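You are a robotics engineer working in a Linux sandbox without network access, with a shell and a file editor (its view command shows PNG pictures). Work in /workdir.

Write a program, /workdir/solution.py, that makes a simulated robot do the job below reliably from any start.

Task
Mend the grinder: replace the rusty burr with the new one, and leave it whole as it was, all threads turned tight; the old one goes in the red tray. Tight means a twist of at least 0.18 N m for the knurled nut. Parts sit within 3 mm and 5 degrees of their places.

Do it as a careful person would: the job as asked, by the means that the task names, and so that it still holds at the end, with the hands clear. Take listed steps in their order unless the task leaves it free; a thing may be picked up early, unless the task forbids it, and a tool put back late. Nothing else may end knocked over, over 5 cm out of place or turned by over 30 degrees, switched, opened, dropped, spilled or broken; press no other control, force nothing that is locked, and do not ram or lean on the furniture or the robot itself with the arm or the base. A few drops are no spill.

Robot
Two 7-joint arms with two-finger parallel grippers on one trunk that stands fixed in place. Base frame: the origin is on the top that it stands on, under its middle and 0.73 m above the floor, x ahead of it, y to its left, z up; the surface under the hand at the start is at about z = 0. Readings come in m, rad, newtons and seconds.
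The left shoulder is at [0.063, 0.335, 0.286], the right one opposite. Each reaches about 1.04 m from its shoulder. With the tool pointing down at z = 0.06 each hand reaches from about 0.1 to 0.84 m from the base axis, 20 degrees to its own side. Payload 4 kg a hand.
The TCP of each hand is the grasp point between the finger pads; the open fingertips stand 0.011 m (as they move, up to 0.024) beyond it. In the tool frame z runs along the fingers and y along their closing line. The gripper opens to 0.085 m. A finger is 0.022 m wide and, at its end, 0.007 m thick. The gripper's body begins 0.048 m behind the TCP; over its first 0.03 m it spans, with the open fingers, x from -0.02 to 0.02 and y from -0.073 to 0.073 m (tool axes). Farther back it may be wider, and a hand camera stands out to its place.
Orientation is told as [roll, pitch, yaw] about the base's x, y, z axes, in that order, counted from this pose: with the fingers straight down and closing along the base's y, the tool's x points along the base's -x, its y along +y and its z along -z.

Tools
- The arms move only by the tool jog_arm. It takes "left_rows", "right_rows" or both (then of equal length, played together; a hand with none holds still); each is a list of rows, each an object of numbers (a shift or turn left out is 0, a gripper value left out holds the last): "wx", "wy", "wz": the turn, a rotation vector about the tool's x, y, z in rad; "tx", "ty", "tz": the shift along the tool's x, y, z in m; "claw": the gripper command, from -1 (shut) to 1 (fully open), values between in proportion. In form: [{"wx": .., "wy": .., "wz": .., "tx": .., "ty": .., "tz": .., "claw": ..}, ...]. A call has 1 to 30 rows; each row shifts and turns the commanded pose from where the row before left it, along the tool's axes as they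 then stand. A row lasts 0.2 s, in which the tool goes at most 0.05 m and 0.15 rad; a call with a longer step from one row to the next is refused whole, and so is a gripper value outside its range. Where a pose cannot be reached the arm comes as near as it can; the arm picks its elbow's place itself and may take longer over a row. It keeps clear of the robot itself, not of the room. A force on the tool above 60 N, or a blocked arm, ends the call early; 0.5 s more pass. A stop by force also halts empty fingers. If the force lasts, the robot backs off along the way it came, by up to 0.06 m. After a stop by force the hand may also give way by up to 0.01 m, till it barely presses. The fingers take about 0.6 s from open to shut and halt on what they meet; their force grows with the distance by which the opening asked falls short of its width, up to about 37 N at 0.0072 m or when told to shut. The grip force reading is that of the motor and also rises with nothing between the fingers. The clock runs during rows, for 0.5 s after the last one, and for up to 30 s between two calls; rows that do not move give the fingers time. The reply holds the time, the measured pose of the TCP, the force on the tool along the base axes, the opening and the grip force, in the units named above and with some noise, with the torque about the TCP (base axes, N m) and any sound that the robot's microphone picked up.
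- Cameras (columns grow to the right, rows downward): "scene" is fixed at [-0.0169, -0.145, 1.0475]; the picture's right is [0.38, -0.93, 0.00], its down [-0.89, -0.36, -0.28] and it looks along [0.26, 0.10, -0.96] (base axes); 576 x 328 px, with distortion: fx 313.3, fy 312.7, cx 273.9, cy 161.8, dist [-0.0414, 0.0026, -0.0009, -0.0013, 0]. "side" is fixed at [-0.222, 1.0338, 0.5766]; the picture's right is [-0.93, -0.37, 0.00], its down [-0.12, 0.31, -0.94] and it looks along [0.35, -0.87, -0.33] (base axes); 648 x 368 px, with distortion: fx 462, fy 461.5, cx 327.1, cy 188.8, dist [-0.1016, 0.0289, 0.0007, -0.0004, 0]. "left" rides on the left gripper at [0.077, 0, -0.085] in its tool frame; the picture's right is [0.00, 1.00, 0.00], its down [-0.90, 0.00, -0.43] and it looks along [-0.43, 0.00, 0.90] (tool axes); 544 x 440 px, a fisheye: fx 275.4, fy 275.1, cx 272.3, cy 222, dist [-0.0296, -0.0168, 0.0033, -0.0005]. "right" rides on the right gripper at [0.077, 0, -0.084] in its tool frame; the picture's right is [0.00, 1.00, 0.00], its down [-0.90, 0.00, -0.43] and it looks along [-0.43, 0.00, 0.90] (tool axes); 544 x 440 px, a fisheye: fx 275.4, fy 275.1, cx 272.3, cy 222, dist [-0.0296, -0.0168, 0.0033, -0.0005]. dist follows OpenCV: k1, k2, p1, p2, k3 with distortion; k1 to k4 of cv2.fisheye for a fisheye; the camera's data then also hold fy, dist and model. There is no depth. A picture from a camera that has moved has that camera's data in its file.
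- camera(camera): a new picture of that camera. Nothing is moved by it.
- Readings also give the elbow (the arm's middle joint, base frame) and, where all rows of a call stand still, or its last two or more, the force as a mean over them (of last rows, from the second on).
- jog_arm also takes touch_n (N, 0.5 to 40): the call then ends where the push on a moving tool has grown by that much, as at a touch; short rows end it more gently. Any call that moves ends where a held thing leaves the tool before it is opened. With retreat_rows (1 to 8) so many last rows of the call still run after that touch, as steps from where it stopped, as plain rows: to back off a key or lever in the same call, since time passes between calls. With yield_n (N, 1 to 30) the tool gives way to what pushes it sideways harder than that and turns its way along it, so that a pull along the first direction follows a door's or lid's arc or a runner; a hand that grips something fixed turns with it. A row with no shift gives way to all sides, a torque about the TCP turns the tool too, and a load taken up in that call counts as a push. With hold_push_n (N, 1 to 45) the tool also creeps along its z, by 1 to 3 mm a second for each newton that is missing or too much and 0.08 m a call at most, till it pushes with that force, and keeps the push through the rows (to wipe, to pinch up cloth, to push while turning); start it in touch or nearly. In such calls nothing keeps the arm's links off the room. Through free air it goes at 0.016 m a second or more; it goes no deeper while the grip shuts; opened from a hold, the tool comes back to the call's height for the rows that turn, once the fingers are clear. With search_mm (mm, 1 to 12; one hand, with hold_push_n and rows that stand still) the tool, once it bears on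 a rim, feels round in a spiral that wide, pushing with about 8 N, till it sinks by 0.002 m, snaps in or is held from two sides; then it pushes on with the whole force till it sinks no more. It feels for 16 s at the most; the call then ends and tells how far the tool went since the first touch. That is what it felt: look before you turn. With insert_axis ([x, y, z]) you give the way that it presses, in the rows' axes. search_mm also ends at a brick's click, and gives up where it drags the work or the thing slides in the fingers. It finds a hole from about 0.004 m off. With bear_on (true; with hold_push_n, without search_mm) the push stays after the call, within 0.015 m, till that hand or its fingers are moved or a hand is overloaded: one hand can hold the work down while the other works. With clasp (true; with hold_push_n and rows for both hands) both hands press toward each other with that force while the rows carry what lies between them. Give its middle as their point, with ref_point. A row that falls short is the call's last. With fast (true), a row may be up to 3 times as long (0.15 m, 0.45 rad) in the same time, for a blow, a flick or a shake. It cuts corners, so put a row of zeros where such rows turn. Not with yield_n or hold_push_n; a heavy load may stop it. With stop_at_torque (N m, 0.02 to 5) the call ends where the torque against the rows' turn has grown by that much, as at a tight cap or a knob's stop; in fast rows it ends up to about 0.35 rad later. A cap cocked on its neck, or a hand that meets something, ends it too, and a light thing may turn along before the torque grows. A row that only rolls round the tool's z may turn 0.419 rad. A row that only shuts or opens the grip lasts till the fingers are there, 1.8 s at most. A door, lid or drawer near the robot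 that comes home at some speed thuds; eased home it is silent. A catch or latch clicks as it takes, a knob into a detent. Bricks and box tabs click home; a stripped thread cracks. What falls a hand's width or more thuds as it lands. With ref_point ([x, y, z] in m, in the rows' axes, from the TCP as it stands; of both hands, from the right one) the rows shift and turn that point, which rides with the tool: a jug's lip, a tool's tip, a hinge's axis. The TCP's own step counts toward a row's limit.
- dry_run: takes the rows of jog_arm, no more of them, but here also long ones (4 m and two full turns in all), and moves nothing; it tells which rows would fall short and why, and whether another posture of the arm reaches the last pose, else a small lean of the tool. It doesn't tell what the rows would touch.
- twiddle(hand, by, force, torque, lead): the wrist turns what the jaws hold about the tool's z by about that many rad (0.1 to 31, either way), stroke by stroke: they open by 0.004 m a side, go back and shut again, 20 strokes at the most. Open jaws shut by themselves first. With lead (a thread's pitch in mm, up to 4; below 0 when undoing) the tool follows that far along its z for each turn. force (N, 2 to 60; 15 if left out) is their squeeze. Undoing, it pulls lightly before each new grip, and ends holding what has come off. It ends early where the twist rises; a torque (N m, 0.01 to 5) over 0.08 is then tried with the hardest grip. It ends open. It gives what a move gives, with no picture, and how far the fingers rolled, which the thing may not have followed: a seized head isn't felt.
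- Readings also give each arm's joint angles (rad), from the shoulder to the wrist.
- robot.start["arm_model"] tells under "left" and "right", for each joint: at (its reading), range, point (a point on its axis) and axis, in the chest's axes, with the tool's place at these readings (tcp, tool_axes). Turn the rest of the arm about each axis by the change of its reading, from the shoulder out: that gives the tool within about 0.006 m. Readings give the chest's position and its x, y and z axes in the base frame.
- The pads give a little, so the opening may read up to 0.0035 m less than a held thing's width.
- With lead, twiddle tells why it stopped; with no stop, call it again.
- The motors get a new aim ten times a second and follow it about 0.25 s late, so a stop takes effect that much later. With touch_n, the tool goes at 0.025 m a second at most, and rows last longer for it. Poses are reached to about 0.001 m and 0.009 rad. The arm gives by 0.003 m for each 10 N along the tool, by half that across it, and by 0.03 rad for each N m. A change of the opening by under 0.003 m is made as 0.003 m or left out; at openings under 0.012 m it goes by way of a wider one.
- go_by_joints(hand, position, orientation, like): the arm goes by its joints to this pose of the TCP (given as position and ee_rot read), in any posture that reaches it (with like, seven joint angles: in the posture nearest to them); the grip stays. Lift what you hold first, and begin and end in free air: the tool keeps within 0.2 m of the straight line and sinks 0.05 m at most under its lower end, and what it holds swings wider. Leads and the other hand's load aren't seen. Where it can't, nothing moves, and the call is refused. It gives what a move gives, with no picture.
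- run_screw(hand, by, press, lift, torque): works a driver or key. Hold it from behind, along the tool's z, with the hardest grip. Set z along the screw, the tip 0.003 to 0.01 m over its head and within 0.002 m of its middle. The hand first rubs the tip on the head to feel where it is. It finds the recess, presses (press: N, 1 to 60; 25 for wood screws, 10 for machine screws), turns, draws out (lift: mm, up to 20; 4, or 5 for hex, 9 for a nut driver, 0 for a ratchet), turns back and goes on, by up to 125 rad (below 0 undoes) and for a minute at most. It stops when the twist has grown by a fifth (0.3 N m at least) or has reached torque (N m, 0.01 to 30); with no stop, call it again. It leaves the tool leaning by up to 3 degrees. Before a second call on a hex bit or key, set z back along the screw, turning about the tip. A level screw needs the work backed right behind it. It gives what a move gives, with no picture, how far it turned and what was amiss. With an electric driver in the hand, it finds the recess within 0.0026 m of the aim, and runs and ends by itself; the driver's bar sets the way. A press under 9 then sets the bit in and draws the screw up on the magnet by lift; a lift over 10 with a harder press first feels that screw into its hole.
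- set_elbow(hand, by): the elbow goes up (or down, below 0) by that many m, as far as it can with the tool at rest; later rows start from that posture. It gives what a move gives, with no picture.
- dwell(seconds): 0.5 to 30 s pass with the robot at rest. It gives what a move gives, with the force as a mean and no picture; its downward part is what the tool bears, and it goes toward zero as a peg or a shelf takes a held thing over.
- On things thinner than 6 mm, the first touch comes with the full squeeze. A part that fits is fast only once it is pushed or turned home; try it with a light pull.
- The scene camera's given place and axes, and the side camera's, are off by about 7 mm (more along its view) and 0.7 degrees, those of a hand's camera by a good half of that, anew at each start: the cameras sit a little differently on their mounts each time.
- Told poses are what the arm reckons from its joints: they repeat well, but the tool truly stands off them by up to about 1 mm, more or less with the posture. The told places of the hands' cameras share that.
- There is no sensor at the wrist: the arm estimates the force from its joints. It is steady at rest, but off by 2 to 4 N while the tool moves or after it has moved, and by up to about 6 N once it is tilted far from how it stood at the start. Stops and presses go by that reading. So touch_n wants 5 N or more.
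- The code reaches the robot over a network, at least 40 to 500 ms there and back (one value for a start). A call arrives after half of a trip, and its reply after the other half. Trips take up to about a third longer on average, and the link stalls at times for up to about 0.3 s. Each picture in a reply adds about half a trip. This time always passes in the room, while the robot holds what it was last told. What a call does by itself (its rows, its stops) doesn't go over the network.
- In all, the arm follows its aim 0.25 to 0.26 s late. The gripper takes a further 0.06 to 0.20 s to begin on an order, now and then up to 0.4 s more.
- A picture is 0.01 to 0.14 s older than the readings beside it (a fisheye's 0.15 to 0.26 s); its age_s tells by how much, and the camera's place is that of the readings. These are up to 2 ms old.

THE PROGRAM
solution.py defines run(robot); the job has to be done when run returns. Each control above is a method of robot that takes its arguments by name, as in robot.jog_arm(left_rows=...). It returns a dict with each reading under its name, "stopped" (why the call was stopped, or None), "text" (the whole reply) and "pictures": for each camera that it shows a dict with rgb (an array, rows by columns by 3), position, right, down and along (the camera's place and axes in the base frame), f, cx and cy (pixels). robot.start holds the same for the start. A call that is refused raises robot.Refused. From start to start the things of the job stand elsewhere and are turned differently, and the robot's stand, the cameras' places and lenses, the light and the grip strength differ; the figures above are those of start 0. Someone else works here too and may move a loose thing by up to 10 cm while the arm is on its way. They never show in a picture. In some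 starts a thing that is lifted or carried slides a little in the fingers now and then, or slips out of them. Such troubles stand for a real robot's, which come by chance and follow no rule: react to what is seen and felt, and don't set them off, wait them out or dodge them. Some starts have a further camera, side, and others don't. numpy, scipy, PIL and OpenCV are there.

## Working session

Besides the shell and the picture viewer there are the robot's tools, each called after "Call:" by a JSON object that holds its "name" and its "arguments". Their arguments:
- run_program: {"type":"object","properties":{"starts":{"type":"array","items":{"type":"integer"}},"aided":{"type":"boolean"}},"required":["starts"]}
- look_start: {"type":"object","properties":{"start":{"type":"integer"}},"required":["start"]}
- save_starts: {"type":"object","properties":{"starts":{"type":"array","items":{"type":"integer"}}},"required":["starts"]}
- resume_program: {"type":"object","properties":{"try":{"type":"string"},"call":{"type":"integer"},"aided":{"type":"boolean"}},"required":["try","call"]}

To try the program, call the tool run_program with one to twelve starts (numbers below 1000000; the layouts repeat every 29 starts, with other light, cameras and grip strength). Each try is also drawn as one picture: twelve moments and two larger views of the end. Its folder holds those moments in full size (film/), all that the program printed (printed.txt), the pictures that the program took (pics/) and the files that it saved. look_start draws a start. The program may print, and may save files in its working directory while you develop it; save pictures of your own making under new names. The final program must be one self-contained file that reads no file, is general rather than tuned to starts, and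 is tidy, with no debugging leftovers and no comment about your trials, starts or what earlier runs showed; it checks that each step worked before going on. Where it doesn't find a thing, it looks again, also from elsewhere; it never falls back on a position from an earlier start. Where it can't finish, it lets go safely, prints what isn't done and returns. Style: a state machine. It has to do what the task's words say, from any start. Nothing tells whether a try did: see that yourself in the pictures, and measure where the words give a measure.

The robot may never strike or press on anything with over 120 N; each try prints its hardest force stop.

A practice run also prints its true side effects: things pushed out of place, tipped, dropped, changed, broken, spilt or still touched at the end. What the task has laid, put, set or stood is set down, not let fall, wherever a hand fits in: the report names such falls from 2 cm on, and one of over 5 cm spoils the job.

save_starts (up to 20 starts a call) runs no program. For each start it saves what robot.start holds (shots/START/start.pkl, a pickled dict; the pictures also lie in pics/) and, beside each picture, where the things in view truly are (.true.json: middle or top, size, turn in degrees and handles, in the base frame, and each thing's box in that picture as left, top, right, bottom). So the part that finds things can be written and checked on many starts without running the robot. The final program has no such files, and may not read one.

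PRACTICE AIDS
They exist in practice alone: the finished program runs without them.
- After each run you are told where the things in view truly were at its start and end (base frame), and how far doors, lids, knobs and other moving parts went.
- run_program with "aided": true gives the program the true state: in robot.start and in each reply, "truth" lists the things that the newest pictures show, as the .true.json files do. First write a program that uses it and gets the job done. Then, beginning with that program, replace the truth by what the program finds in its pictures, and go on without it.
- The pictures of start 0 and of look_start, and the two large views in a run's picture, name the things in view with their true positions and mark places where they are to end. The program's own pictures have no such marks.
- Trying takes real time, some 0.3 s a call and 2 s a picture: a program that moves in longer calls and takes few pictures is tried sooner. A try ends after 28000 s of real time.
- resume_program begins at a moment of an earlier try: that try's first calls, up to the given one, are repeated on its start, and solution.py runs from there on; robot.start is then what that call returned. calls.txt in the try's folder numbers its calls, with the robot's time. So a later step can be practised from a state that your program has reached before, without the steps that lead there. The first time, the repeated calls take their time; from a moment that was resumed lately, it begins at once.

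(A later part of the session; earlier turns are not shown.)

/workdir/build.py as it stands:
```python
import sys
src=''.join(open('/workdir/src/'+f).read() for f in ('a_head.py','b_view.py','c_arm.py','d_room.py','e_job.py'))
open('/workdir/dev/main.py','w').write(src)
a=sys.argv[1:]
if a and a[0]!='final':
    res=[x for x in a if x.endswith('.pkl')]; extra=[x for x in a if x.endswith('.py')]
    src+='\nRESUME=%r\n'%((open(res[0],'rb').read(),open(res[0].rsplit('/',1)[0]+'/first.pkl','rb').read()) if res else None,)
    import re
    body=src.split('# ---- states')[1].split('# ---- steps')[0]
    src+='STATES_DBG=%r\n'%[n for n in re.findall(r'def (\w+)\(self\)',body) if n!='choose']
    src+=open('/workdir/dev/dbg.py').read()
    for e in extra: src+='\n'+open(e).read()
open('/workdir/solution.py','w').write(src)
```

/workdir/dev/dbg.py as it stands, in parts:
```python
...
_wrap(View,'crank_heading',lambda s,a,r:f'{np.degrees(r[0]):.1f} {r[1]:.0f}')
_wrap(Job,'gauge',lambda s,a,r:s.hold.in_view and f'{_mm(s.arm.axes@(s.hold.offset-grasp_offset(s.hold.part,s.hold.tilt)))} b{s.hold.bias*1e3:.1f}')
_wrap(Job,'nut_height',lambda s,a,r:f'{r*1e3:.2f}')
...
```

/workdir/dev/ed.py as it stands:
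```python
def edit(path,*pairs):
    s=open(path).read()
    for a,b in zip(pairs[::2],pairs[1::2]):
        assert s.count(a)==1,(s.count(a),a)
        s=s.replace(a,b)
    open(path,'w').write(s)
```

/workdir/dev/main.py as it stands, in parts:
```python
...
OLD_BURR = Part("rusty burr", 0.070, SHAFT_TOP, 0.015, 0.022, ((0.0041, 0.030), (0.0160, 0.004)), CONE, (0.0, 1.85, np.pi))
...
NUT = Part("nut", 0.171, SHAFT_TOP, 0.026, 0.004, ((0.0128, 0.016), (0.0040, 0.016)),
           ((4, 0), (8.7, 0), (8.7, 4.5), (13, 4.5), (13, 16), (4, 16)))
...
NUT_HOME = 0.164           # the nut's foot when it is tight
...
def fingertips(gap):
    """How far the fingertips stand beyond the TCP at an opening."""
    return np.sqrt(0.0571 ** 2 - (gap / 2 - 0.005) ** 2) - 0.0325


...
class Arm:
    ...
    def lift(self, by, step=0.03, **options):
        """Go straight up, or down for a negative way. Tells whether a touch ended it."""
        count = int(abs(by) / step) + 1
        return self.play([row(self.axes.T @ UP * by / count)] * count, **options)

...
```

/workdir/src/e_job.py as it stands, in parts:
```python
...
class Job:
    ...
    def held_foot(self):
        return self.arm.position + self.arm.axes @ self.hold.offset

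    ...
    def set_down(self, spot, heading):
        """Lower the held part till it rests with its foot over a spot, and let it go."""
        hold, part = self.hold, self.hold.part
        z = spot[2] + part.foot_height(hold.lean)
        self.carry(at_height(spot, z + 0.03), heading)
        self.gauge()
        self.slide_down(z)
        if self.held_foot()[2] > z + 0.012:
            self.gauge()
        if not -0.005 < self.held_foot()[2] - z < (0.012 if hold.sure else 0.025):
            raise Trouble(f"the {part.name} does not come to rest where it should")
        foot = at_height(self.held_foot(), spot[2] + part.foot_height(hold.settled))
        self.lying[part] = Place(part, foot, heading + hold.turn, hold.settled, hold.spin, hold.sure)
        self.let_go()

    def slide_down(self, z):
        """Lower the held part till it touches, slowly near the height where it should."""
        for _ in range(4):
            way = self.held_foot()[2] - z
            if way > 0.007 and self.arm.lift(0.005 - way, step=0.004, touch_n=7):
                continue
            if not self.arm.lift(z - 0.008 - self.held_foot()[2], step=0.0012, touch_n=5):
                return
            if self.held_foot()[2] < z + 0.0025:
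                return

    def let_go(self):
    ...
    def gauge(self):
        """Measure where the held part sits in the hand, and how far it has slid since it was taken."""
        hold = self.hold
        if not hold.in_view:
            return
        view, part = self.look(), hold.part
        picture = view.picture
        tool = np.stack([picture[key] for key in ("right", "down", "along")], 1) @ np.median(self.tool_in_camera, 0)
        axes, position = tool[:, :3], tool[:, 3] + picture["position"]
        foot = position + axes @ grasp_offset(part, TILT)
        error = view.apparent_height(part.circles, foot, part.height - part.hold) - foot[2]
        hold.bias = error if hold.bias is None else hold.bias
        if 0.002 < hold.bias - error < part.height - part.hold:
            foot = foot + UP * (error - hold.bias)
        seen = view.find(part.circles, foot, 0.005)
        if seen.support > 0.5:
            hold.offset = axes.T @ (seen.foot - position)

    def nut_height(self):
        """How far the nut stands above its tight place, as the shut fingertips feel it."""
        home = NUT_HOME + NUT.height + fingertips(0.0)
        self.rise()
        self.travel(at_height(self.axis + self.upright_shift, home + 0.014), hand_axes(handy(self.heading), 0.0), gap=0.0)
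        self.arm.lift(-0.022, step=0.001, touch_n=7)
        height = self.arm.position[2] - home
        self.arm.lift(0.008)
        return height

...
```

```bash
cd /workdir && python - <<'E'
import sys; sys.path.insert(0,'dev')
from ed import edit
edit('src/e_job.py',
'''        self.slide_down(z)
        if self.held_foot()[2] > z + 0.012:
            self.gauge()
        if not -0.005 < self.held_foot()[2] - z < (0.012 if hold.sure else 0.025):
''','''        touched = self.slide_down(z)
        if self.held_foot()[2] > z + 0.012:
            self.gauge()
        if not touched or self.held_foot()[2] > z + (0.012 if hold.sure else 0.025):
''',
'''slowly near the height where it should."""''','''slowly near the height where it should. Tells whether it did."""''',
'''            if not self.arm.lift(z - 0.008 - self.held_foot()[2], step=0.0012, touch_n=5):
                return
            if self.held_foot()[2] < z + 0.0025:
                return
''','''            if not self.arm.lift(z - 0.015 - self.held_foot()[2], step=0.0012, touch_n=5):
                return False
            if self.held_foot()[2] < z + 0.0025:
                break
        return True
''',
'''        """Measure where the held part sits in the hand, and how far it has slid since it was taken."""
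        hold = self.hold
        if not hold.in_view:
''','''        """Measure where the held part sits in the hand, and how far it has slid. The rusty burr shows too poorly."""
        hold = self.hold
        if not hold.in_view or hold.part is OLD_BURR:
''',
'home = NUT_HOME + NUT.height + fingertips(0.0)','home = NUT_HOME + NUT.height + fingertips(0.0) - 0.0005')
edit('dev/dbg.py',"s.hold.in_view and f'","s.hold.in_view and s.hold.bias is not None and f'")
E
python build.py dbg
```

```text
(no output)
```

Call:
{"name": "run_program", "arguments": {"starts": [32,34,35,36,37,38,39,40,41,42,43,44], "aided": true}}

```text
start 32: the program ran to its end; ended at 766 s after 413 calls; force stops 0; side effects: none; picture: runs/022_start32/film.png
truly, at the start (base frame, m): iron spice grinder middle [0.318, -0.028, 0.089], turned 107.0 degrees; new burr middle [0.224, 0.248, 0.019], turned -105.0 degrees; ring burr middle [0.318, -0.028, 0.082], turned 107.0 degrees; brass hopper middle [0.318, -0.028, 0.112], turned 107.0 degrees; hopper lid middle [0.318, -0.028, 0.14], turned 107.0 degrees; grinder crank middle [0.306, 0.008, 0.17], turned 107.0 degrees; knurled nut middle [0.318, -0.028, 0.172], turned 107.0 degrees; scrap top [0.209, -0.283, 0.004], turned -108.0 degrees; grinder leaflet middle [0.549, -0.026, 0.303], turned -90.0 degrees; coffee mill crank middle [0.648, 0.27, 0.358], turned to -0.0 degrees (shut 0.0, open 360.0); coffee mill drawer middle [0.59, 0.243, 0.214], slid to -0.0 (shut 0.0, open 0.07); coffee mill middle [0.59, 0.27, 0.253], turned 0.0 degrees; sponge middle [0.72, 0.17, 0.186], turned 170.0 degrees; red tray middle [0.209, -0.283, 0.011], turned -108.0 degrees
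truly, at the end (base frame, m): iron spice grinder middle [0.317, -0.028, 0.089], turned 108.0 degrees; new burr middle [0.316, -0.027, 0.085], turned -103.0 degrees; ring burr middle [0.316, -0.028, 0.082], turned 112.0 degrees; brass hopper middle [0.316, -0.028, 0.112], turned 102.0 degrees; hopper lid middle [0.316, -0.028, 0.14], turned 107.0 degrees; grinder crank middle [0.305, 0.008, 0.17], turned 108.0 degrees; knurled nut middle [0.317, -0.028, 0.172], turned -102.0 degrees; rusty burr middle [0.207, -0.286, 0.019], turned 148.0 degrees; scrap top [0.209, -0.283, 0.004], turned -108.0 degrees; grinder leaflet middle [0.549, -0.026, 0.303], turned -90.0 degrees; coffee mill drawer middle [0.59, 0.243, 0.214], slid to -0.0 (shut 0.0, open 0.07); red tray middle [0.209, -0.283, 0.011], turned -108.0 degrees; coffee mill middle [0.59, 0.27, 0.253], turned 0.0 degrees; blue spares dish middle [0.224, 0.248, 0.006], turned -105.0 degrees; coffee mill crank middle [0.648, 0.27, 0.358], turned to -0.0 degrees (shut 0.0, open 360.0)
truly, parts that move: coffee mill crank turns from 0 (shut) to 360 (open) degrees: -0 at the start, -0 to -0 on the way, -0 at the end; coffee mill drawer slides from 0 (shut) to 70 (open) mm: -0 at the start, -0 to -0 on the way, -0 at the end
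done

start 34: the program ran to its end; ended at 777 s after 411 calls; force stops 0; side effects: none; picture: runs/022_start34/film.png
truly, at the start (base frame, m): iron spice grinder middle [0.303, 0.082, 0.089], turned 114.0 degrees; new burr middle [0.19, 0.285, 0.019], turned -89.0 degrees; ring burr middle [0.303, 0.082, 0.082], turned 114.0 degrees; brass hopper middle [0.303, 0.082, 0.112], turned 114.0 degrees; hopper lid middle [0.303, 0.082, 0.14], turned 114.0 degrees; grinder crank middle [0.287, 0.116, 0.17], turned 114.0 degrees; knurled nut middle [0.303, 0.082, 0.172], turned 114.0 degrees; scrap top [0.203, -0.273, 0.004], turned -111.0 degrees; coffee mill middle [0.59, 0.27, 0.253], turned 0.0 degrees; coffee mill drawer middle [0.59, 0.243, 0.214], slid to -0.0 (shut 0.0, open 0.07); coffee mill crank middle [0.648, 0.27, 0.358], turned to -0.0 degrees (shut 0.0, open 360.0); pepper mill crank middle [0.585, 0.51, 0.314], turned to 0.0 degrees (shut 0.0, open 360.0); pepper mill middle [0.55, 0.51, 0.23], turned 0.0 degrees; grinder leaflet middle [0.547, -0.028, 0.303], turned -91.0 degrees; sponge middle [0.72, 0.17, 0.186], turned 170.0 degrees; citrus press ram middle [0.85, 0.349, 0.401], slid to 0.0003 (shut 0.0, open 0.036)
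truly, at the end (base frame, m): iron spice grinder middle [0.302, 0.082, 0.089], turned 114.0 degrees; new burr middle [0.302, 0.082, 0.085], turned -91.0 degrees; ring burr middle [0.302, 0.081, 0.082], turned 109.0 degrees; brass hopper middle [0.303, 0.081, 0.112], turned 114.0 degrees; hopper lid middle [0.303, 0.081, 0.14], turned 114.0 degrees; grinder crank middle [0.288, 0.116, 0.17], turned 112.0 degrees; knurled nut middle [0.302, 0.082, 0.172], turned -95.0 degrees; rusty burr middle [0.195, -0.272, 0.019], turned 155.0 degrees; scrap top [0.203, -0.273, 0.004], turned -111.0 degrees; grinder leaflet middle [0.547, -0.028, 0.303], turned -91.0 degrees; coffee mill drawer middle [0.59, 0.243, 0.214], slid to -0.0 (shut 0.0, open 0.07); coffee mill middle [0.59, 0.27, 0.253], turned 0.0 degrees; blue spares dish middle [0.19, 0.285, 0.006], turned -89.0 degrees; coffee mill crank middle [0.648, 0.27, 0.358], turned to -0.0 degrees (shut 0.0, open 360.0); sponge middle [0.72, 0.17, 0.186], turned 170.0 degrees
truly, parts that move: coffee mill drawer slides from 0 (shut) to 70 (open) mm: -0 at the start, -0 to -0 on the way, -0 at the end; coffee mill crank turns from 0 (shut) to 360 (open) degrees: -0 at the start, -0 to -0 on the way, -0 at the end; pepper mill crank turns from 0 (shut) to 360 (open) degrees: 0 at the start, 0 to 0 on the way, 0 at the end; citrus press ram slides from 0 (shut) to 36 (open) mm: 0.3 at the start, 0.3 to 0.3 on the way, 0.3 at the end
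done

start 35: the program ran to its end; ended at 832 s after 403 calls; force stops 0; side effects: none; picture: runs/022_start35/film.png
truly, at the start (base frame, m): iron spice grinder middle [0.279, 0.005, 0.089], turned 92.0 degrees; new burr middle [0.255, 0.25, 0.019], turned -78.0 degrees; ring burr middle [0.279, 0.005, 0.082], turned 92.0 degrees; brass hopper middle [0.279, 0.005, 0.112], turned 92.0 degrees; hopper lid middle [0.279, 0.005, 0.14], turned 92.0 degrees; grinder crank middle [0.278, 0.043, 0.17], turned 92.0 degrees; knurled nut middle [0.279, 0.005, 0.172], turned 92.0 degrees; scrap top [0.248, -0.276, 0.004], turned -113.0 degrees; grinder leaflet middle [0.603, -0.03, 0.303], turned -89.0 degrees; coffee mill drawer middle [0.64, 0.243, 0.214], slid to -0.0 (shut 0.0, open 0.07); coffee mill middle [0.64, 0.27, 0.253], turned 0.0 degrees; coffee mill crank middle [0.698, 0.27, 0.358], turned to -0.0 degrees (shut 0.0, open 360.0); blue spares dish middle [0.255, 0.25, 0.006], turned -78.0 degrees; red tray middle [0.248, -0.276, 0.011], turned -113.0 degrees
truly, at the end (base frame, m): iron spice grinder middle [0.279, 0.005, 0.089], turned 92.0 degrees; new burr middle [0.278, 0.005, 0.085], turned -79.0 degrees; ring burr middle [0.278, 0.005, 0.082], turned 91.0 degrees; brass hopper middle [0.278, 0.005, 0.112], turned 98.0 degrees; hopper lid middle [0.278, 0.005, 0.14], turned 93.0 degrees; grinder crank middle [0.278, 0.043, 0.17], turned 91.0 degrees; knurled nut middle [0.279, 0.005, 0.172], turned -131.0 degrees; rusty burr middle [0.236, -0.274, 0.019], turned 130.0 degrees; scrap top [0.248, -0.276, 0.004], turned -113.0 degrees; grinder leaflet middle [0.603, -0.03, 0.303], turned -89.0 degrees; blue spares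 dish middle [0.255, 0.25, 0.006], turned -78.0 degrees; red tray middle [0.248, -0.276, 0.011], turned -113.0 degrees; coffee mill drawer middle [0.64, 0.243, 0.214], slid to -0.0 (shut 0.0, open 0.07)
truly, parts that move: coffee mill drawer slides from 0 (shut) to 70 (open) mm: -0 at the start, -0 to -0 on the way, -0 at the end; coffee mill crank turns from 0 (shut) to 360 (open) degrees: -0 at the start, -0 to -0 on the way, -0 at the end
done

start 36: the program ran to its end; ended at 789 s after 397 calls; force stops 0; side effects: none; picture: runs/022_start36/film.png
truly, at the start (base frame, m): iron spice grinder middle [0.252, 0.036, 0.089], turned 93.0 degrees; new burr middle [0.183, 0.282, 0.019], turned -82.0 degrees; ring burr middle [0.252, 0.036, 0.082], turned 93.0 degrees; brass hopper middle [0.252, 0.036, 0.112], turned 93.0 degrees; hopper lid middle [0.252, 0.036, 0.14], turned 93.0 degrees; grinder crank middle [0.25, 0.074, 0.17], turned 93.0 degrees; knurled nut middle [0.252, 0.036, 0.172], turned 93.0 degrees; scrap top [0.206, -0.289, 0.004], turned -92.0 degrees; grinder leaflet middle [0.557, -0.025, 0.303], turned -90.0 degrees; coffee mill drawer middle [0.59, 0.243, 0.214], slid to -0.0 (shut 0.0, open 0.07); coffee mill middle [0.59, 0.27, 0.253], turned 0.0 degrees; coffee mill crank middle [0.648, 0.27, 0.358], turned to -0.0 degrees (shut 0.0, open 360.0); red tray middle [0.206, -0.289, 0.011], turned -92.0 degrees; blue spares dish middle [0.183, 0.282, 0.006], turned -82.0 degrees
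truly, at the end (base frame, m): iron spice grinder middle [0.252, 0.036, 0.089], turned 93.0 degrees; new burr middle [0.253, 0.036, 0.085], turned -92.0 degrees; ring burr middle [0.252, 0.036, 0.082], turned 93.0 degrees; brass hopper middle [0.252, 0.036, 0.112], turned 94.0 degrees; hopper lid middle [0.253, 0.035, 0.14], turned 94.0 degrees; grinder crank middle [0.251, 0.073, 0.17], turned 93.0 degrees; knurled nut middle [0.252, 0.036, 0.172], turned -135.0 degrees; rusty burr middle [0.201, -0.291, 0.019], turned 129.0 degrees; scrap top [0.206, -0.289, 0.004], turned -92.0 degrees; grinder leaflet middle [0.557, -0.025, 0.303], turned -90.0 degrees; blue spares dish middle [0.183, 0.282, 0.006], turned -82.0 degrees; coffee mill drawer middle [0.59, 0.243, 0.214], slid to -0.0 (shut 0.0, open 0.07); coffee mill middle [0.59, 0.27, 0.253], turned 0.0 degrees
truly, parts that move: coffee mill drawer slides from 0 (shut) to 70 (open) mm: -0 at the start, -0 to -0 on the way, -0 at the end; coffee mill crank turns from 0 (shut) to 360 (open) degrees: -0 at the start, -0 to -0 on the way, -0 at the end; pepper mill crank turns from 0 (shut) to 360 (open) degrees: 0 at the start, 0 to 0 on the way, 0 at the end
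done

start 37: the program ran to its end; ended at 834 s after 419 calls; force stops 0; side effects: none; picture: runs/022_start37/film.png
truly, at the start (base frame, m): iron spice grinder middle [0.322, 0.016, 0.089], turned 118.0 degrees; new burr middle [0.214, 0.275, 0.019], turned -97.0 degrees; ring burr middle [0.322, 0.016, 0.082], turned 118.0 degrees; brass hopper middle [0.322, 0.016, 0.112], turned 118.0 degrees; hopper lid middle [0.322, 0.016, 0.14], turned 118.0 degrees; grinder crank middle [0.304, 0.05, 0.17], turned 118.0 degrees; knurled nut middle [0.322, 0.016, 0.172], turned 118.0 degrees; scrap top [0.201, -0.258, 0.004], turned -98.0 degrees; grinder leaflet middle [0.557, -0.025, 0.303], turned -90.0 degrees; coffee mill drawer middle [0.59, 0.243, 0.214], slid to -0.0 (shut 0.0, open 0.07); coffee mill crank middle [0.648, 0.27, 0.358], turned to -0.0 degrees (shut 0.0, open 360.0); coffee mill middle [0.59, 0.27, 0.253], turned 0.0 degrees; red tray middle [0.201, -0.258, 0.011], turned -98.0 degrees; blue spares dish middle [0.214, 0.275, 0.006], turned -97.0 degrees; pepper mill crank middle [0.585, 0.51, 0.314], turned to 0.0 degrees (shut 0.0, open 360.0)
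truly, at the end (base frame, m): iron spice grinder middle [0.323, 0.016, 0.089], turned 119.0 degrees; new burr middle [0.323, 0.016, 0.085], turned -105.0 degrees; ring burr middle [0.323, 0.016, 0.082], turned 119.0 degrees; brass hopper middle [0.323, 0.015, 0.112], turned 124.0 degrees; hopper lid middle [0.323, 0.015, 0.14], turned 125.0 degrees; grinder crank middle [0.305, 0.049, 0.17], turned 118.0 degrees; knurled nut middle [0.323, 0.016, 0.172], turned -106.0 degrees; rusty burr middle [0.199, -0.259, 0.019], turned 174.0 degrees; scrap top [0.201, -0.258, 0.004], turned -98.0 degrees; grinder leaflet middle [0.557, -0.025, 0.303], turned -90.0 degrees; coffee mill drawer middle [0.59, 0.243, 0.214], slid to -0.0 (shut 0.0, open 0.07); coffee mill middle [0.59, 0.27, 0.253], turned 0.0 degrees; coffee mill crank middle [0.648, 0.27, 0.358], turned to -0.0 degrees (shut 0.0, open 360.0); blue spares dish middle [0.214, 0.275, 0.006], turned -97.0 degrees; red tray middle [0.201, -0.258, 0.011], turned -98.0 degrees
truly, parts that move: coffee mill drawer slides from 0 (shut) to 70 (open) mm: -0 at the start, -0 to -0 on the way, -0 at the end; coffee mill crank turns from 0 (shut) to 360 (open) degrees: -0 at the start, -0 to -0 on the way, -0 at the end; pepper mill crank turns from 0 (shut) to 360 (open) degrees: 0 at the start, 0 to 0 on the way, 0 at the end
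done

start 38: the program ran to its end; ended at 718 s after 405 calls; force stops 0; side effects: none; picture: runs/022_start38/film.png
truly, at the start (base frame, m): iron spice grinder middle [0.252, 0.045, 0.089], turned 93.0 degrees; new burr middle [0.221, 0.245, 0.019], turned -86.0 degrees; ring burr middle [0.252, 0.045, 0.082], turned 93.0 degrees; brass hopper middle [0.252, 0.045, 0.112], turned 93.0 degrees; hopper lid middle [0.252, 0.045, 0.14], turned 93.0 degrees; grinder crank middle [0.25, 0.083, 0.17], turned 93.0 degrees; knurled nut middle [0.252, 0.045, 0.172], turned 93.0 degrees; scrap top [0.193, -0.293, 0.004], turned -85.0 degrees; grinder leaflet middle [0.557, -0.025, 0.303], turned -90.0 degrees; coffee mill crank middle [0.648, 0.27, 0.358], turned to -0.0 degrees (shut 0.0, open 360.0); coffee mill drawer middle [0.59, 0.243, 0.214], slid to -0.0 (shut 0.0, open 0.07); coffee mill middle [0.59, 0.27, 0.253], turned 0.0 degrees; red tray middle [0.193, -0.293, 0.011], turned -85.0 degrees
truly, at the end (base frame, m): iron spice grinder middle [0.251, 0.045, 0.089], turned 93.0 degrees; new burr middle [0.251, 0.045, 0.085], turned -95.0 degrees; ring burr middle [0.251, 0.045, 0.082], turned 92.0 degrees; brass hopper middle [0.251, 0.045, 0.112], turned 88.0 degrees; hopper lid middle [0.251, 0.045, 0.14], turned 94.0 degrees; grinder crank middle [0.249, 0.082, 0.17], turned 93.0 degrees; knurled nut middle [0.251, 0.045, 0.172], turned -131.0 degrees; rusty burr middle [0.19, -0.294, 0.019], turned 131.0 degrees; scrap top [0.193, -0.293, 0.004], turned -85.0 degrees; grinder leaflet middle [0.557, -0.025, 0.303], turned -90.0 degrees; blue spares dish middle [0.221, 0.245, 0.006], turned -86.0 degrees; coffee mill drawer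 middle [0.59, 0.243, 0.214], slid to -0.0 (shut 0.0, open 0.07); coffee mill middle [0.59, 0.27, 0.253], turned 0.0 degrees
truly, parts that move: coffee mill crank turns from 0 (shut) to 360 (open) degrees: -0 at the start, -0 to -0 on the way, -0 at the end; coffee mill drawer slides from 0 (shut) to 70 (open) mm: -0 at the start, -0 to -0 on the way, -0 at the end; pepper mill crank turns from 0 (shut) to 360 (open) degrees: 0 at the start, 0 to 0 on the way, 0 at the end
done

start 39: the program ran to its end; ended at 869 s after 463 calls; force stops 0; side effects: none; picture: runs/022_start39/film.png
truly, at the start (base frame, m): iron spice grinder middle [0.265, -0.005, 0.089], turned 90.0 degrees; new burr middle [0.278, 0.26, 0.019], turned -71.0 degrees; ring burr middle [0.265, -0.005, 0.082], turned 90.0 degrees; brass hopper middle [0.265, -0.005, 0.112], turned 90.0 degrees; hopper lid middle [0.265, -0.005, 0.14], turned 90.0 degrees; grinder crank middle [0.265, 0.033, 0.17], turned 90.0 degrees; knurled nut middle [0.265, -0.005, 0.172], turned 90.0 degrees; scrap top [0.221, -0.266, 0.004], turned -70.0 degrees; grinder leaflet middle [0.605, -0.037, 0.303], turned -90.0 degrees; coffee mill crank middle [0.698, 0.27, 0.358], turned to -0.0 degrees (shut 0.0, open 360.0); coffee mill drawer middle [0.64, 0.243, 0.214], slid to -0.0 (shut 0.0, open 0.07); coffee mill middle [0.64, 0.27, 0.253], turned 0.0 degrees; red tray middle [0.221, -0.266, 0.011], turned -70.0 degrees
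truly, at the end (base frame, m): iron spice grinder middle [0.265, -0.006, 0.089], turned 90.0 degrees; new burr middle [0.265, -0.006, 0.085], turned -71.0 degrees; ring burr middle [0.266, -0.006, 0.082], turned 166.0 degrees; brass hopper middle [0.266, -0.006, 0.112], turned 95.0 degrees; hopper lid middle [0.265, -0.006, 0.14], turned 96.0 degrees; grinder crank middle [0.265, 0.031, 0.17], turned 90.0 degrees; knurled nut middle [0.265, -0.006, 0.172], turned -132.0 degrees; rusty burr middle [0.22, -0.273, 0.019], turned 128.0 degrees; scrap top [0.221, -0.266, 0.004], turned -70.0 degrees; grinder leaflet middle [0.605, -0.037, 0.303], turned -90.0 degrees; red tray middle [0.221, -0.266, 0.011], turned -70.0 degrees; blue spares dish middle [0.277, 0.26, 0.006], turned -71.0 degrees
truly, parts that move: coffee mill crank turns from 0 (shut) to 360 (open) degrees: -0 at the start, -0 to -0 on the way, -0 at the end; coffee mill drawer slides from 0 (shut) to 70 (open) mm: -0 at the start, -0 to -0 on the way, -0 at the end; pepper mill crank turns from 0 (shut) to 360 (open) degrees: 0 at the start, 0 to 0 on the way, 0 at the end
pick_up: the ring burr is not where it was
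done

start 40: the program ran to its end; ended at 954 s after 521 calls; force stops 0; side effects: none; picture: runs/022_start40/film.png
truly, at the start (base frame, m): iron spice grinder middle [0.324, -0.004, 0.089], turned 93.0 degrees; new burr middle [0.214, 0.282, 0.019], turned -87.0 degrees; ring burr middle [0.324, -0.004, 0.082], turned 93.0 degrees; brass hopper middle [0.324, -0.004, 0.112], turned 93.0 degrees; hopper lid middle [0.324, -0.004, 0.14], turned 93.0 degrees; grinder crank middle [0.322, 0.034, 0.17], turned 93.0 degrees; knurled nut middle [0.324, -0.004, 0.172], turned 93.0 degrees; scrap top [0.209, -0.289, 0.004], turned -79.0 degrees; grinder leaflet middle [0.552, -0.03, 0.303], turned -89.0 degrees; coffee mill drawer middle [0.59, 0.243, 0.214], slid to -0.0 (shut 0.0, open 0.07); coffee mill middle [0.59, 0.27, 0.253], turned 0.0 degrees; coffee mill crank middle [0.648, 0.27, 0.358], turned to -0.0 degrees (shut 0.0, open 360.0); red tray middle [0.209, -0.289, 0.011], turned -79.0 degrees; blue spares dish middle [0.214, 0.282, 0.006], turned -87.0 degrees
truly, at the end (base frame, m): iron spice grinder middle [0.323, -0.004, 0.089], turned 93.0 degrees; new burr middle [0.323, -0.004, 0.085], turned -88.0 degrees; ring burr middle [0.324, -0.004, 0.082], turned 93.0 degrees; brass hopper middle [0.324, -0.004, 0.112], turned 98.0 degrees; hopper lid middle [0.324, -0.004, 0.14], turned 88.0 degrees; grinder crank middle [0.322, 0.034, 0.17], turned 92.0 degrees; knurled nut middle [0.323, -0.004, 0.172], turned -89.0 degrees; rusty burr middle [0.205, -0.29, 0.019], turned 141.0 degrees; scrap top [0.209, -0.289, 0.004], turned -79.0 degrees; grinder leaflet middle [0.552, -0.03, 0.303], turned -89.0 degrees; coffee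 mill drawer middle [0.59, 0.243, 0.214], slid to -0.0 (shut 0.0, open 0.07); coffee mill middle [0.59, 0.27, 0.253], turned 0.0 degrees; coffee mill crank middle [0.648, 0.27, 0.358], turned to -0.0 degrees (shut 0.0, open 360.0); red tray middle [0.209, -0.289, 0.011], turned -79.0 degrees; blue spares dish middle [0.214, 0.282, 0.006], turned -87.0 degrees
truly, parts that move: coffee mill drawer slides from 0 (shut) to 70 (open) mm: -0 at the start, -0 to -0 on the way, -0 at the end; coffee mill crank turns from 0 (shut) to 360 (open) degrees: -0 at the start, -0 to -0 on the way, -0 at the end
pick_up: the new burr is not where it was
pick_up: the fingers shut to 0 mm, not 26 mm
done

start 41: the program ran to its end; ended at 885 s after 487 calls; force stops 0; side effects: none; picture: runs/022_start41/film.png
truly, at the start (base frame, m): iron spice grinder middle [0.229, 0.014, 0.089], turned 88.0 degrees; new burr middle [0.204, 0.244, 0.019], turned -107.0 degrees; ring burr middle [0.229, 0.014, 0.082], turned 88.0 degrees; brass hopper middle [0.229, 0.014, 0.112], turned 88.0 degrees; hopper lid middle [0.229, 0.014, 0.14], turned 88.0 degrees; grinder crank middle [0.23, 0.052, 0.17], turned 88.0 degrees; knurled nut middle [0.229, 0.014, 0.172], turned 88.0 degrees; scrap top [0.185, -0.3, 0.004], turned -102.0 degrees; grinder leaflet middle [0.555, -0.035, 0.303], turned -90.0 degrees; coffee mill crank middle [0.648, 0.27, 0.358], turned to -0.0 degrees (shut 0.0, open 360.0); coffee mill drawer middle [0.59, 0.243, 0.214], slid to -0.0 (shut 0.0, open 0.07); coffee mill middle [0.59, 0.27, 0.253], turned 0.0 degrees; red tray middle [0.185, -0.3, 0.011], turned -102.0 degrees
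truly, at the end (base frame, m): iron spice grinder middle [0.229, 0.014, 0.089], turned 88.0 degrees; new burr middle [0.229, 0.013, 0.085], turned -106.0 degrees; ring burr middle [0.229, 0.014, 0.082], turned 88.0 degrees; brass hopper middle [0.23, 0.014, 0.112], turned 8.0 degrees; hopper lid middle [0.23, 0.013, 0.14], turned 94.0 degrees; grinder crank middle [0.231, 0.051, 0.17], turned 88.0 degrees; knurled nut middle [0.229, 0.014, 0.172], turned -140.0 degrees; rusty burr middle [0.182, -0.302, 0.019], turned 128.0 degrees; scrap top [0.185, -0.3, 0.004], turned -102.0 degrees; grinder leaflet middle [0.555, -0.035, 0.303], turned -90.0 degrees; blue spares dish middle [0.204, 0.244, 0.006], turned -107.0 degrees; coffee mill drawer middle [0.59, 0.243, 0.214], slid to -0.0 (shut 0.0, open 0.07); red tray middle [0.185, -0.3, 0.011], turned -102.0 degrees
truly, parts that move: coffee mill crank turns from 0 (shut) to 360 (open) degrees: -0 at the start, -0 to -0 on the way, -0 at the end; coffee mill drawer slides from 0 (shut) to 70 (open) mm: -0 at the start, -0 to -0 on the way, -0 at the end
pick_up: the hopper is not where it was
done

start 42: the program ran to its end; ended at 661 s after 393 calls; force stops 0; side effects: none; picture: runs/022_start42/film.png
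truly, at the start (base frame, m): iron spice grinder middle [0.278, 0.049, 0.089], turned 101.0 degrees; new burr middle [0.228, 0.284, 0.019], turned -87.0 degrees; ring burr middle [0.278, 0.049, 0.082], turned 101.0 degrees; brass hopper middle [0.278, 0.049, 0.112], turned 101.0 degrees; hopper lid middle [0.278, 0.049, 0.14], turned 101.0 degrees; grinder crank middle [0.27, 0.086, 0.17], turned 101.0 degrees; knurled nut middle [0.278, 0.049, 0.172], turned 101.0 degrees; scrap top [0.195, -0.282, 0.004], turned -115.0 degrees; grinder leaflet middle [0.557, -0.025, 0.303], turned -90.0 degrees; coffee mill drawer middle [0.59, 0.243, 0.214], slid to -0.0 (shut 0.0, open 0.07); coffee mill crank middle [0.648, 0.27, 0.358], turned to -0.0 degrees (shut 0.0, open 360.0); coffee mill middle [0.59, 0.27, 0.253], turned 0.0 degrees; pepper mill crank middle [0.585, 0.51, 0.314], turned to 0.0 degrees (shut 0.0, open 360.0)
truly, at the end (base frame, m): iron spice grinder middle [0.278, 0.048, 0.089], turned 101.0 degrees; new burr middle [0.277, 0.048, 0.085], turned -92.0 degrees; ring burr middle [0.277, 0.048, 0.082], turned 102.0 degrees; brass hopper middle [0.277, 0.048, 0.112], turned 101.0 degrees; hopper lid middle [0.277, 0.048, 0.14], turned 99.0 degrees; grinder crank middle [0.271, 0.085, 0.17], turned 100.0 degrees; knurled nut middle [0.278, 0.048, 0.172], turned -170.0 degrees; rusty burr middle [0.188, -0.282, 0.019], turned 127.0 degrees; scrap top [0.195, -0.282, 0.004], turned -115.0 degrees; grinder leaflet middle [0.557, -0.025, 0.303], turned -90.0 degrees; coffee mill drawer middle [0.59, 0.243, 0.214], slid to -0.0 (shut 0.0, open 0.07); blue spares dish middle [0.228, 0.284, 0.006], turned -87.0 degrees; coffee mill middle [0.59, 0.27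, 0.253], turned 0.0 degrees; coffee mill crank middle [0.648, 0.27, 0.358], turned to -0.0 degrees (shut 0.0, open 360.0)
truly, parts that move: coffee mill drawer slides from 0 (shut) to 70 (open) mm: -0 at the start, -0 to -0 on the way, -0 at the end; coffee mill crank turns from 0 (shut) to 360 (open) degrees: -0 at the start, -0 to -0 on the way, -0 at the end; pepper mill crank turns from 0 (shut) to 360 (open) degrees: 0 at the start, 0 to 0 on the way, 0 at the end
done

start 43: the program ran to its end; ended at 663 s after 405 calls; force stops 0; side effects: none; picture: runs/022_start43/film.png
truly, at the start (base frame, m): iron spice grinder middle [0.226, 0.006, 0.089], turned 88.0 degrees; new burr middle [0.209, 0.229, 0.019], turned -95.0 degrees; ring burr middle [0.226, 0.006, 0.082], turned 88.0 degrees; brass hopper middle [0.226, 0.006, 0.112], turned 88.0 degrees; hopper lid middle [0.226, 0.006, 0.14], turned 88.0 degrees; grinder crank middle [0.227, 0.044, 0.17], turned 88.0 degrees; knurled nut middle [0.226, 0.006, 0.172], turned 88.0 degrees; scrap top [0.201, -0.305, 0.004], turned -123.0 degrees; grinder leaflet middle [0.557, -0.025, 0.303], turned -90.0 degrees; coffee mill crank middle [0.648, 0.27, 0.358], turned to -0.0 degrees (shut 0.0, open 360.0); coffee mill drawer middle [0.59, 0.243, 0.214], slid to -0.0 (shut 0.0, open 0.07); coffee mill middle [0.59, 0.27, 0.253], turned 0.0 degrees; sponge middle [0.72, 0.17, 0.186], turned 170.0 degrees
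truly, at the end (base frame, m): iron spice grinder middle [0.226, 0.006, 0.089], turned 88.0 degrees; new burr middle [0.225, 0.007, 0.085], turned -88.0 degrees; ring burr middle [0.225, 0.006, 0.082], turned 89.0 degrees; brass hopper middle [0.225, 0.006, 0.112], turned 86.0 degrees; hopper lid middle [0.225, 0.006, 0.14], turned 94.0 degrees; grinder crank middle [0.226, 0.044, 0.17], turned 89.0 degrees; knurled nut middle [0.226, 0.006, 0.172], turned -140.0 degrees; rusty burr middle [0.188, -0.301, 0.019], turned 126.0 degrees; scrap top [0.201, -0.305, 0.004], turned -123.0 degrees; grinder leaflet middle [0.557, -0.025, 0.303], turned -90.0 degrees; blue spares dish middle [0.209, 0.229, 0.006], turned -95.0 degrees; red tray middle [0.201, -0.305, 0.011], turned -123.0 degrees; coffee mill drawer middle [0.59, 0.243, 0.214], slid to -0.0 (shut 0.0, open 0.07)
truly, parts that move: coffee mill crank turns from 0 (shut) to 360 (open) degrees: -0 at the start, -0 to -0 on the way, -0 at the end; coffee mill drawer slides from 0 (shut) to 70 (open) mm: -0 at the start, -0 to -0 on the way, -0 at the end
done

start 44: the program ran to its end; ended at 783 s after 480 calls; force stops 0; side effects: none; picture: runs/022_start44/film.png
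truly, at the start (base frame, m): iron spice grinder middle [0.316, 0.051, 0.089], turned 127.0 degrees; new burr middle [0.225, 0.245, 0.019], turned -82.0 degrees; ring burr middle [0.316, 0.051, 0.082], turned 127.0 degrees; brass hopper middle [0.316, 0.051, 0.112], turned 127.0 degrees; hopper lid middle [0.316, 0.051, 0.14], turned 127.0 degrees; grinder crank middle [0.294, 0.081, 0.17], turned 127.0 degrees; knurled nut middle [0.316, 0.051, 0.172], turned 127.0 degrees; scrap top [0.199, -0.273, 0.004], turned -61.0 degrees; grinder leaflet middle [0.557, -0.025, 0.303], turned -90.0 degrees; coffee mill drawer middle [0.59, 0.243, 0.214], slid to -0.0 (shut 0.0, open 0.07); coffee mill crank middle [0.648, 0.27, 0.358], turned to -0.0 degrees (shut 0.0, open 360.0); coffee mill middle [0.59, 0.27, 0.253], turned 0.0 degrees; red tray middle [0.199, -0.273, 0.011], turned -61.0 degrees; blue spares dish middle [0.225, 0.245, 0.006], turned -82.0 degrees; pepper mill crank middle [0.585, 0.51, 0.314], turned to 0.0 degrees (shut 0.0, open 360.0); pepper mill middle [0.55, 0.51, 0.23], turned 0.0 degrees
truly, at the end (base frame, m): iron spice grinder middle [0.316, 0.052, 0.089], turned 127.0 degrees; new burr middle [0.316, 0.052, 0.085], turned -66.0 degrees; ring burr middle [0.315, 0.052, 0.082], turned 128.0 degrees; brass hopper middle [0.315, 0.052, 0.112], turned 127.0 degrees; hopper lid middle [0.316, 0.052, 0.14], turned 128.0 degrees; grinder crank middle [0.294, 0.081, 0.17], turned 127.0 degrees; knurled nut middle [0.316, 0.052, 0.172], turned -84.0 degrees; rusty burr middle [0.196, -0.276, 0.019], turned 169.0 degrees; scrap top [0.199, -0.273, 0.004], turned -61.0 degrees; grinder leaflet middle [0.557, -0.025, 0.303], turned -90.0 degrees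; coffee mill drawer middle [0.59, 0.243, 0.214], slid to -0.0 (shut 0.0, open 0.07); coffee mill middle [0.59, 0.27, 0.253], turned 0.0 degrees; blue spares dish middle [0.224, 0.245, 0.006], turned -82.0 degrees; coffee mill crank middle [0.648, 0.27, 0.358], turned to -0.0 degrees (shut 0.0, open 360.0)
truly, parts that move: coffee mill drawer slides from 0 (shut) to 70 (open) mm: -0 at the start, -0 to -0 on the way, -0 at the end; coffee mill crank turns from 0 (shut) to 360 (open) degrees: -0 at the start, -0 to -0 on the way, -0 at the end; pepper mill crank turns from 0 (shut) to 360 (open) degrees: 0 at the start, 0 to 0 on the way, 0 at the end
fit: the crank stops short of its seat
done
```

```bash
cd /workdir && grep -n -B22 -A6 '!! fit' runs/022_start44/log.txt | cut -c1-170; echo; grep -n -B12 -A3 '!! pick_up' runs/022_start40/log.txt | cut -c1-200; grep -E "^==|resting|changed" runs/022_start40/log.txt | sed -n '14,60p' | cut -c1-130
```

```text
332-  #275 v050 grinder crank[0.303,0.089,0.22] y110.0 t5;
333-   .gauge [-0.4,-0.4,-0.0] b-2.2
334-  #276 420s 3  [317.8,46.2,209.4] h110 t42 F[2,0,-3] g20.8 q[-0.3,0.8,-1.3,1.0]
335-  #277 421s 2  [317.9,46.2,209.6] h110 t42 F[2,0,-3] g20.8 q[-0.3,0.8,-1.3,1.0]
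336-  #278 422s 2  [317.6,45.4,209.3] h110 t42 F[1,0,-4] g20.8 q[-0.3,0.8,-1.3,1.0]
337-  #279 423s 2  [318.4,46.1,209.9] h110 t42 F[2,1,-4] g20.8 q[-0.3,0.8,-1.3,1.0]
338-  #280 424s 2  [318.4,46.1,209.6] h110 t42 F[2,-1,-3] g20.8 q[-0.3,0.8,-1.3,1.0]
339-  #281 v051 grinder crank[0.303,0.089,0.198] y110.0 t4;
340-   .gauge [-0.3,-0.4,0.0] b-2.2
341-  #282 428s 17 {touch_n: 5} [318.4,45.2,198.1] h110 t42 F[2,-1,-1] g20.8 q[-0.3,0.8,-1.3,1.0] TOUCH
342-  #283 429s dwel {seconds: 0.5} [318.6,45.4,198.0] h110 t42 F[2,-3,-1] g20.8 q[-0.3,0.8,-1.3,1.0]
343-  #284 430s 4 {touch_n: 7} [318.6,45.0,192.3] h110 t42 F[3,-3,-1] g20.8 q[-0.3,0.9,-1.3,1.0] TOUCH
344-  #285 431s dwel {seconds: 0.5} [318.7,45.0,192.3] h110 t42 F[3,-3,-1] g20.8 q[-0.3,0.9,-1.3,1.0]
345-  #286 432s 3 {touch_n: 7} [318.7,45.1,192.2] h110 t42 F[2,-3,-1] g20.8 q[-0.3,0.9,-1.3,1.0] TOUCH
346-  #287 434s dwel {seconds: 0.5} [318.7,45.1,192.3] h110 t42 F[3,-2,-2] g20.8 q[-0.3,0.9,-1.3,1.0]
347-  #288 435s 3 {touch_n: 7} [318.7,45.1,192.3] h110 t42 F[2,-4,-1] g20.8 q[-0.3,0.9,-1.3,1.0] TOUCH
348-  #289 436s dwel {seconds: 0.5} [318.7,45.1,192.2] h110 t42 F[3,-4,-1] g20.8 q[-0.3,0.9,-1.3,1.0]
349-  #290 437s 3 {touch_n: 7} [318.8,45.1,192.1] h110 t42 F[2,-2,-2] g20.8 q[-0.3,0.9,-1.3,1.0] TOUCH
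350-  #291 438s dwel {seconds: 0.5} [318.7,45.1,192.1] h110 t42 F[3,-3,-2] g20.8 q[-0.3,0.9,-1.3,1.0]
351-   .slide_down +13.7
352-  #292 v052 grinder crank[0.303,0.088,0.181] y110.0 t4;
353-   .gauge [-0.3,-0.5,0.0] b-2.2
354:!! fit: the crank stops short of its seat
355-== recover held=crank top=lid call 292
356-  #293 440s 5  [317.8,46.2,232.9] h110 t42 F[2,0,-3] g20.8 q[-0.3,0.8,-1.4,1.0]
357-  #294 441s 3  [317.6,45.6,300.2] h110 t42 F[1,0,-3] g20.8 q[-0.4,0.7,-1.5,1.0]
358-  #295 445s go_b  [320.5,-40.0,340.2] h111 t0 F[2,-1,-4] g20.8 q[0.8,0.2,-0.0,1.1]
359-== put_aside held=crank top=lid call 295
360-   .free_spot [210.0,-20.0,0.0] 120

203-  #177 v023 rusty burr[0.205,-0.29,0.019] y141.0 t0;
204-   .find_tray [207.1,-291.4,0.0]
205-== pick_up held=None top=None call 177
206-  #179 326s 15  [212.3,262.2,226.6] h100 t42 F[0,-1,-2] g36.7 q[0.5,0.7,-0.9,0.2]
207-  #180 328s 5  [214.9,262.8,94.7] h100 t42 F[0,-1,-2] g85.1 q[0.7,0.8,-0.6,0.1]
208-  #181 v024
209-   .close_look new burr [231.5,253.9,19.0] h0 l0 s0.0 q0.21
210-  #183 330s 5  [215.2,262.7,228.1] h100 t42 F[0,-1,-3] g85.1 q[0.5,0.7,-1.0,0.1]
211-  #184 331s 2  [232.1,245.8,226.6] h100 t42 F[0,-1,-1] g85.1 q[0.4,0.7,-1.0,0.2]
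212-  #185 333s 5  [233.4,245.3,93.8] h100 t42 F[2,-1,-1] g85.1 q[0.7,0.8,-0.6,0.1]
213-  #186 v025
214-   .close_look None q0.17
215:!! pick_up: the new burr is not where it was
216-== recover held=None top=None call 186
217-  #187 334s 1  [233.4,245.4,94.2] h100 t42 F[2,-1,-1] g85.1 q[0.7,0.8,-0.6,0.1]
218-  #188 336s 7  [233.3,245.4,300.4] h100 t42 F[1,-2,-1] g85.1 q[0.3,0.6,-1.2,0.2]
--
439-  #362 625s 7  [324.2,-5.6,224.9] h100 t42 F[0,-2,-2] g60.5 q[-0.5,0.7,-1.4,1.0]
440-  #363 v065 grinder crank[0.322,0.035,0.168] y93.0 t4;
441-   .crank_heading 93.1 165
442-== pick_up held=None top=crank call 363
443-  #365 627s 5  [271.0,-126.2,227.0] h110 t42 F[1,0,-1] g60.5 q[-1.0,0.8,-1.6,1.2]
444-  #366 629s 5  [270.8,-125.8,90.4] h110 t42 F[0,-2,-1] g85.1 q[-0.7,1.0,-1.1,1.3]
445-  #367 v066
446-   .close_look nut [268.6,-119.4,8.0] h110 l0 s0.0 q0.31
447-  #368 631s 3  [272.3,-127.0,46.9] h110 t42 F[1,-3,0] g48.4 q[-0.6,1.1,-1.0,1.3]
448-  #369 632s 4 {touch_n: 12} [272.3,-126.9,29.7] h110 t42 F[1,-2,-1] g48.4 q[-0.6,1.1,-0.9,1.3]
449-  #370 634s 1  [272.4,-127.0,29.7] h110 t42 F[1,-2,-1] g0.0 q[-0.6,1.1,-0.9,1.3]
450-  #371 635s 3  [272.4,-127.0,29.7] h110 t42 F[1,-2,-1] g0.0 q[-0.6,1.1,-0.9,1.3]
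451:!! pick_up: the fingers shut to 0 mm,not 26 mm
452-== recover held=None top=crank call 371
453-  #372 636s 1  [272.4,-127.0,29.7] h110 t42 F[1,-2,-1] g48.1 q[-0.6,1.1,-0.9,1.3]
454-  #373 639s 10  [272.1,-128.0,300.4] h110 t41 F[0,-1,-3] g48.1 q[-1.1,0.8,-1.8,1.2]
== discard held=rusty burr top=None call 164
== pick_up held=None top=None call 177
== recover held=None top=None call 186
== search held=None top=None call 189
   .changed_spots [[],[[372,74],[352,-254],[260,-210]]]
   .resting new burr [214.2,281.6,19.0] h0 l0 s0.0 q0.37 e56
   .resting nut [217.6,266.0,17.0] h285 l90 s0.0 q0.21 e15
   .resting crank [206.2,297.0,13.8] h-62 l77 s-1.5 q0.16 e5
   .resting lid [222.4,265.8,30.3] h281 l90 s0.0 q0.19 e20
   .resting hopper [202.4,293.6,30.5] h182 l90 s0.0 q0.27 e35
   .resting ring burr [188.4,308.6,16.0] h0 l0 s0.0 q0.18 e18
== pick_up held=None top=None call 210
   .resting new burr [213.8,281.6,19.0] h0 l0 s0.0 q0.38 e57
   .resting nut [213.4,281.2,12.0] h0 l180 s0.0 q0.18 e8
   .resting crank [205.8,293.0,13.8] h-53 l77 s-1.5 q0.16 e2
   .resting lid [182.8,285.4,30.3] h212 l90 s0.0 q0.22 e30
   .resting hopper [218.8,295.2,30.5] h2 l90 s0.0 q0.28 e39
   .resting ring burr [193.2,308.0,16.0] h0 l180 s0.0 q0.19 e21
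== fit held=new burr top=None call 230
== pick_up held=None top=new burr call 249
== fit held=ring burr top=new burr call 258
== pick_up held=None top=ring burr call 275
== fit held=hopper top=ring burr call 284
== pick_up held=None top=hopper call 301
== fit held=lid top=hopper call 310
== pick_up held=None top=lid call 325
== fit held=crank top=lid call 334
== turn_crank held=None top=crank call 350
== pick_up held=None top=crank call 363
== recover held=None top=crank call 371
== search held=None top=crank call 374
   .changed_spots [[[286,-220]],[[402,-336],[392,-416],[294,-294]]]
   .resting nut [283.6,-217.4,8.0] h0 l0 s0.0 q0.33 e34
   .resting rusty burr [266.2,-233.6,11.7] h14 l106 s0.0 q0.21 e14
== pick_up held=None top=crank call 395
   .resting nut [283.6,-217.4,8.0] h0 l0 s0.0 q0.31 e32
   .resting rusty burr [266.6,-237.6,11.7] h15 l106 s0.0 q0.23 e18
== rearrange held=None top=crank call 405
== put_aside held=nut top=crank call 413
== pick_up held=None top=crank call 422
   .resting nut [269.4,-120.4,8.0] h0 l0 s0.0 q0.34 e36
   .resting rusty burr [269.8,-119.8,15.0] h0 l0 s0.0 q0.22 e17
== fit held=nut top=crank call 443
== screw_on held=None top=nut call 460
== tighten held=None top=nut call 500
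== inspect held=None top=nut call 510
```

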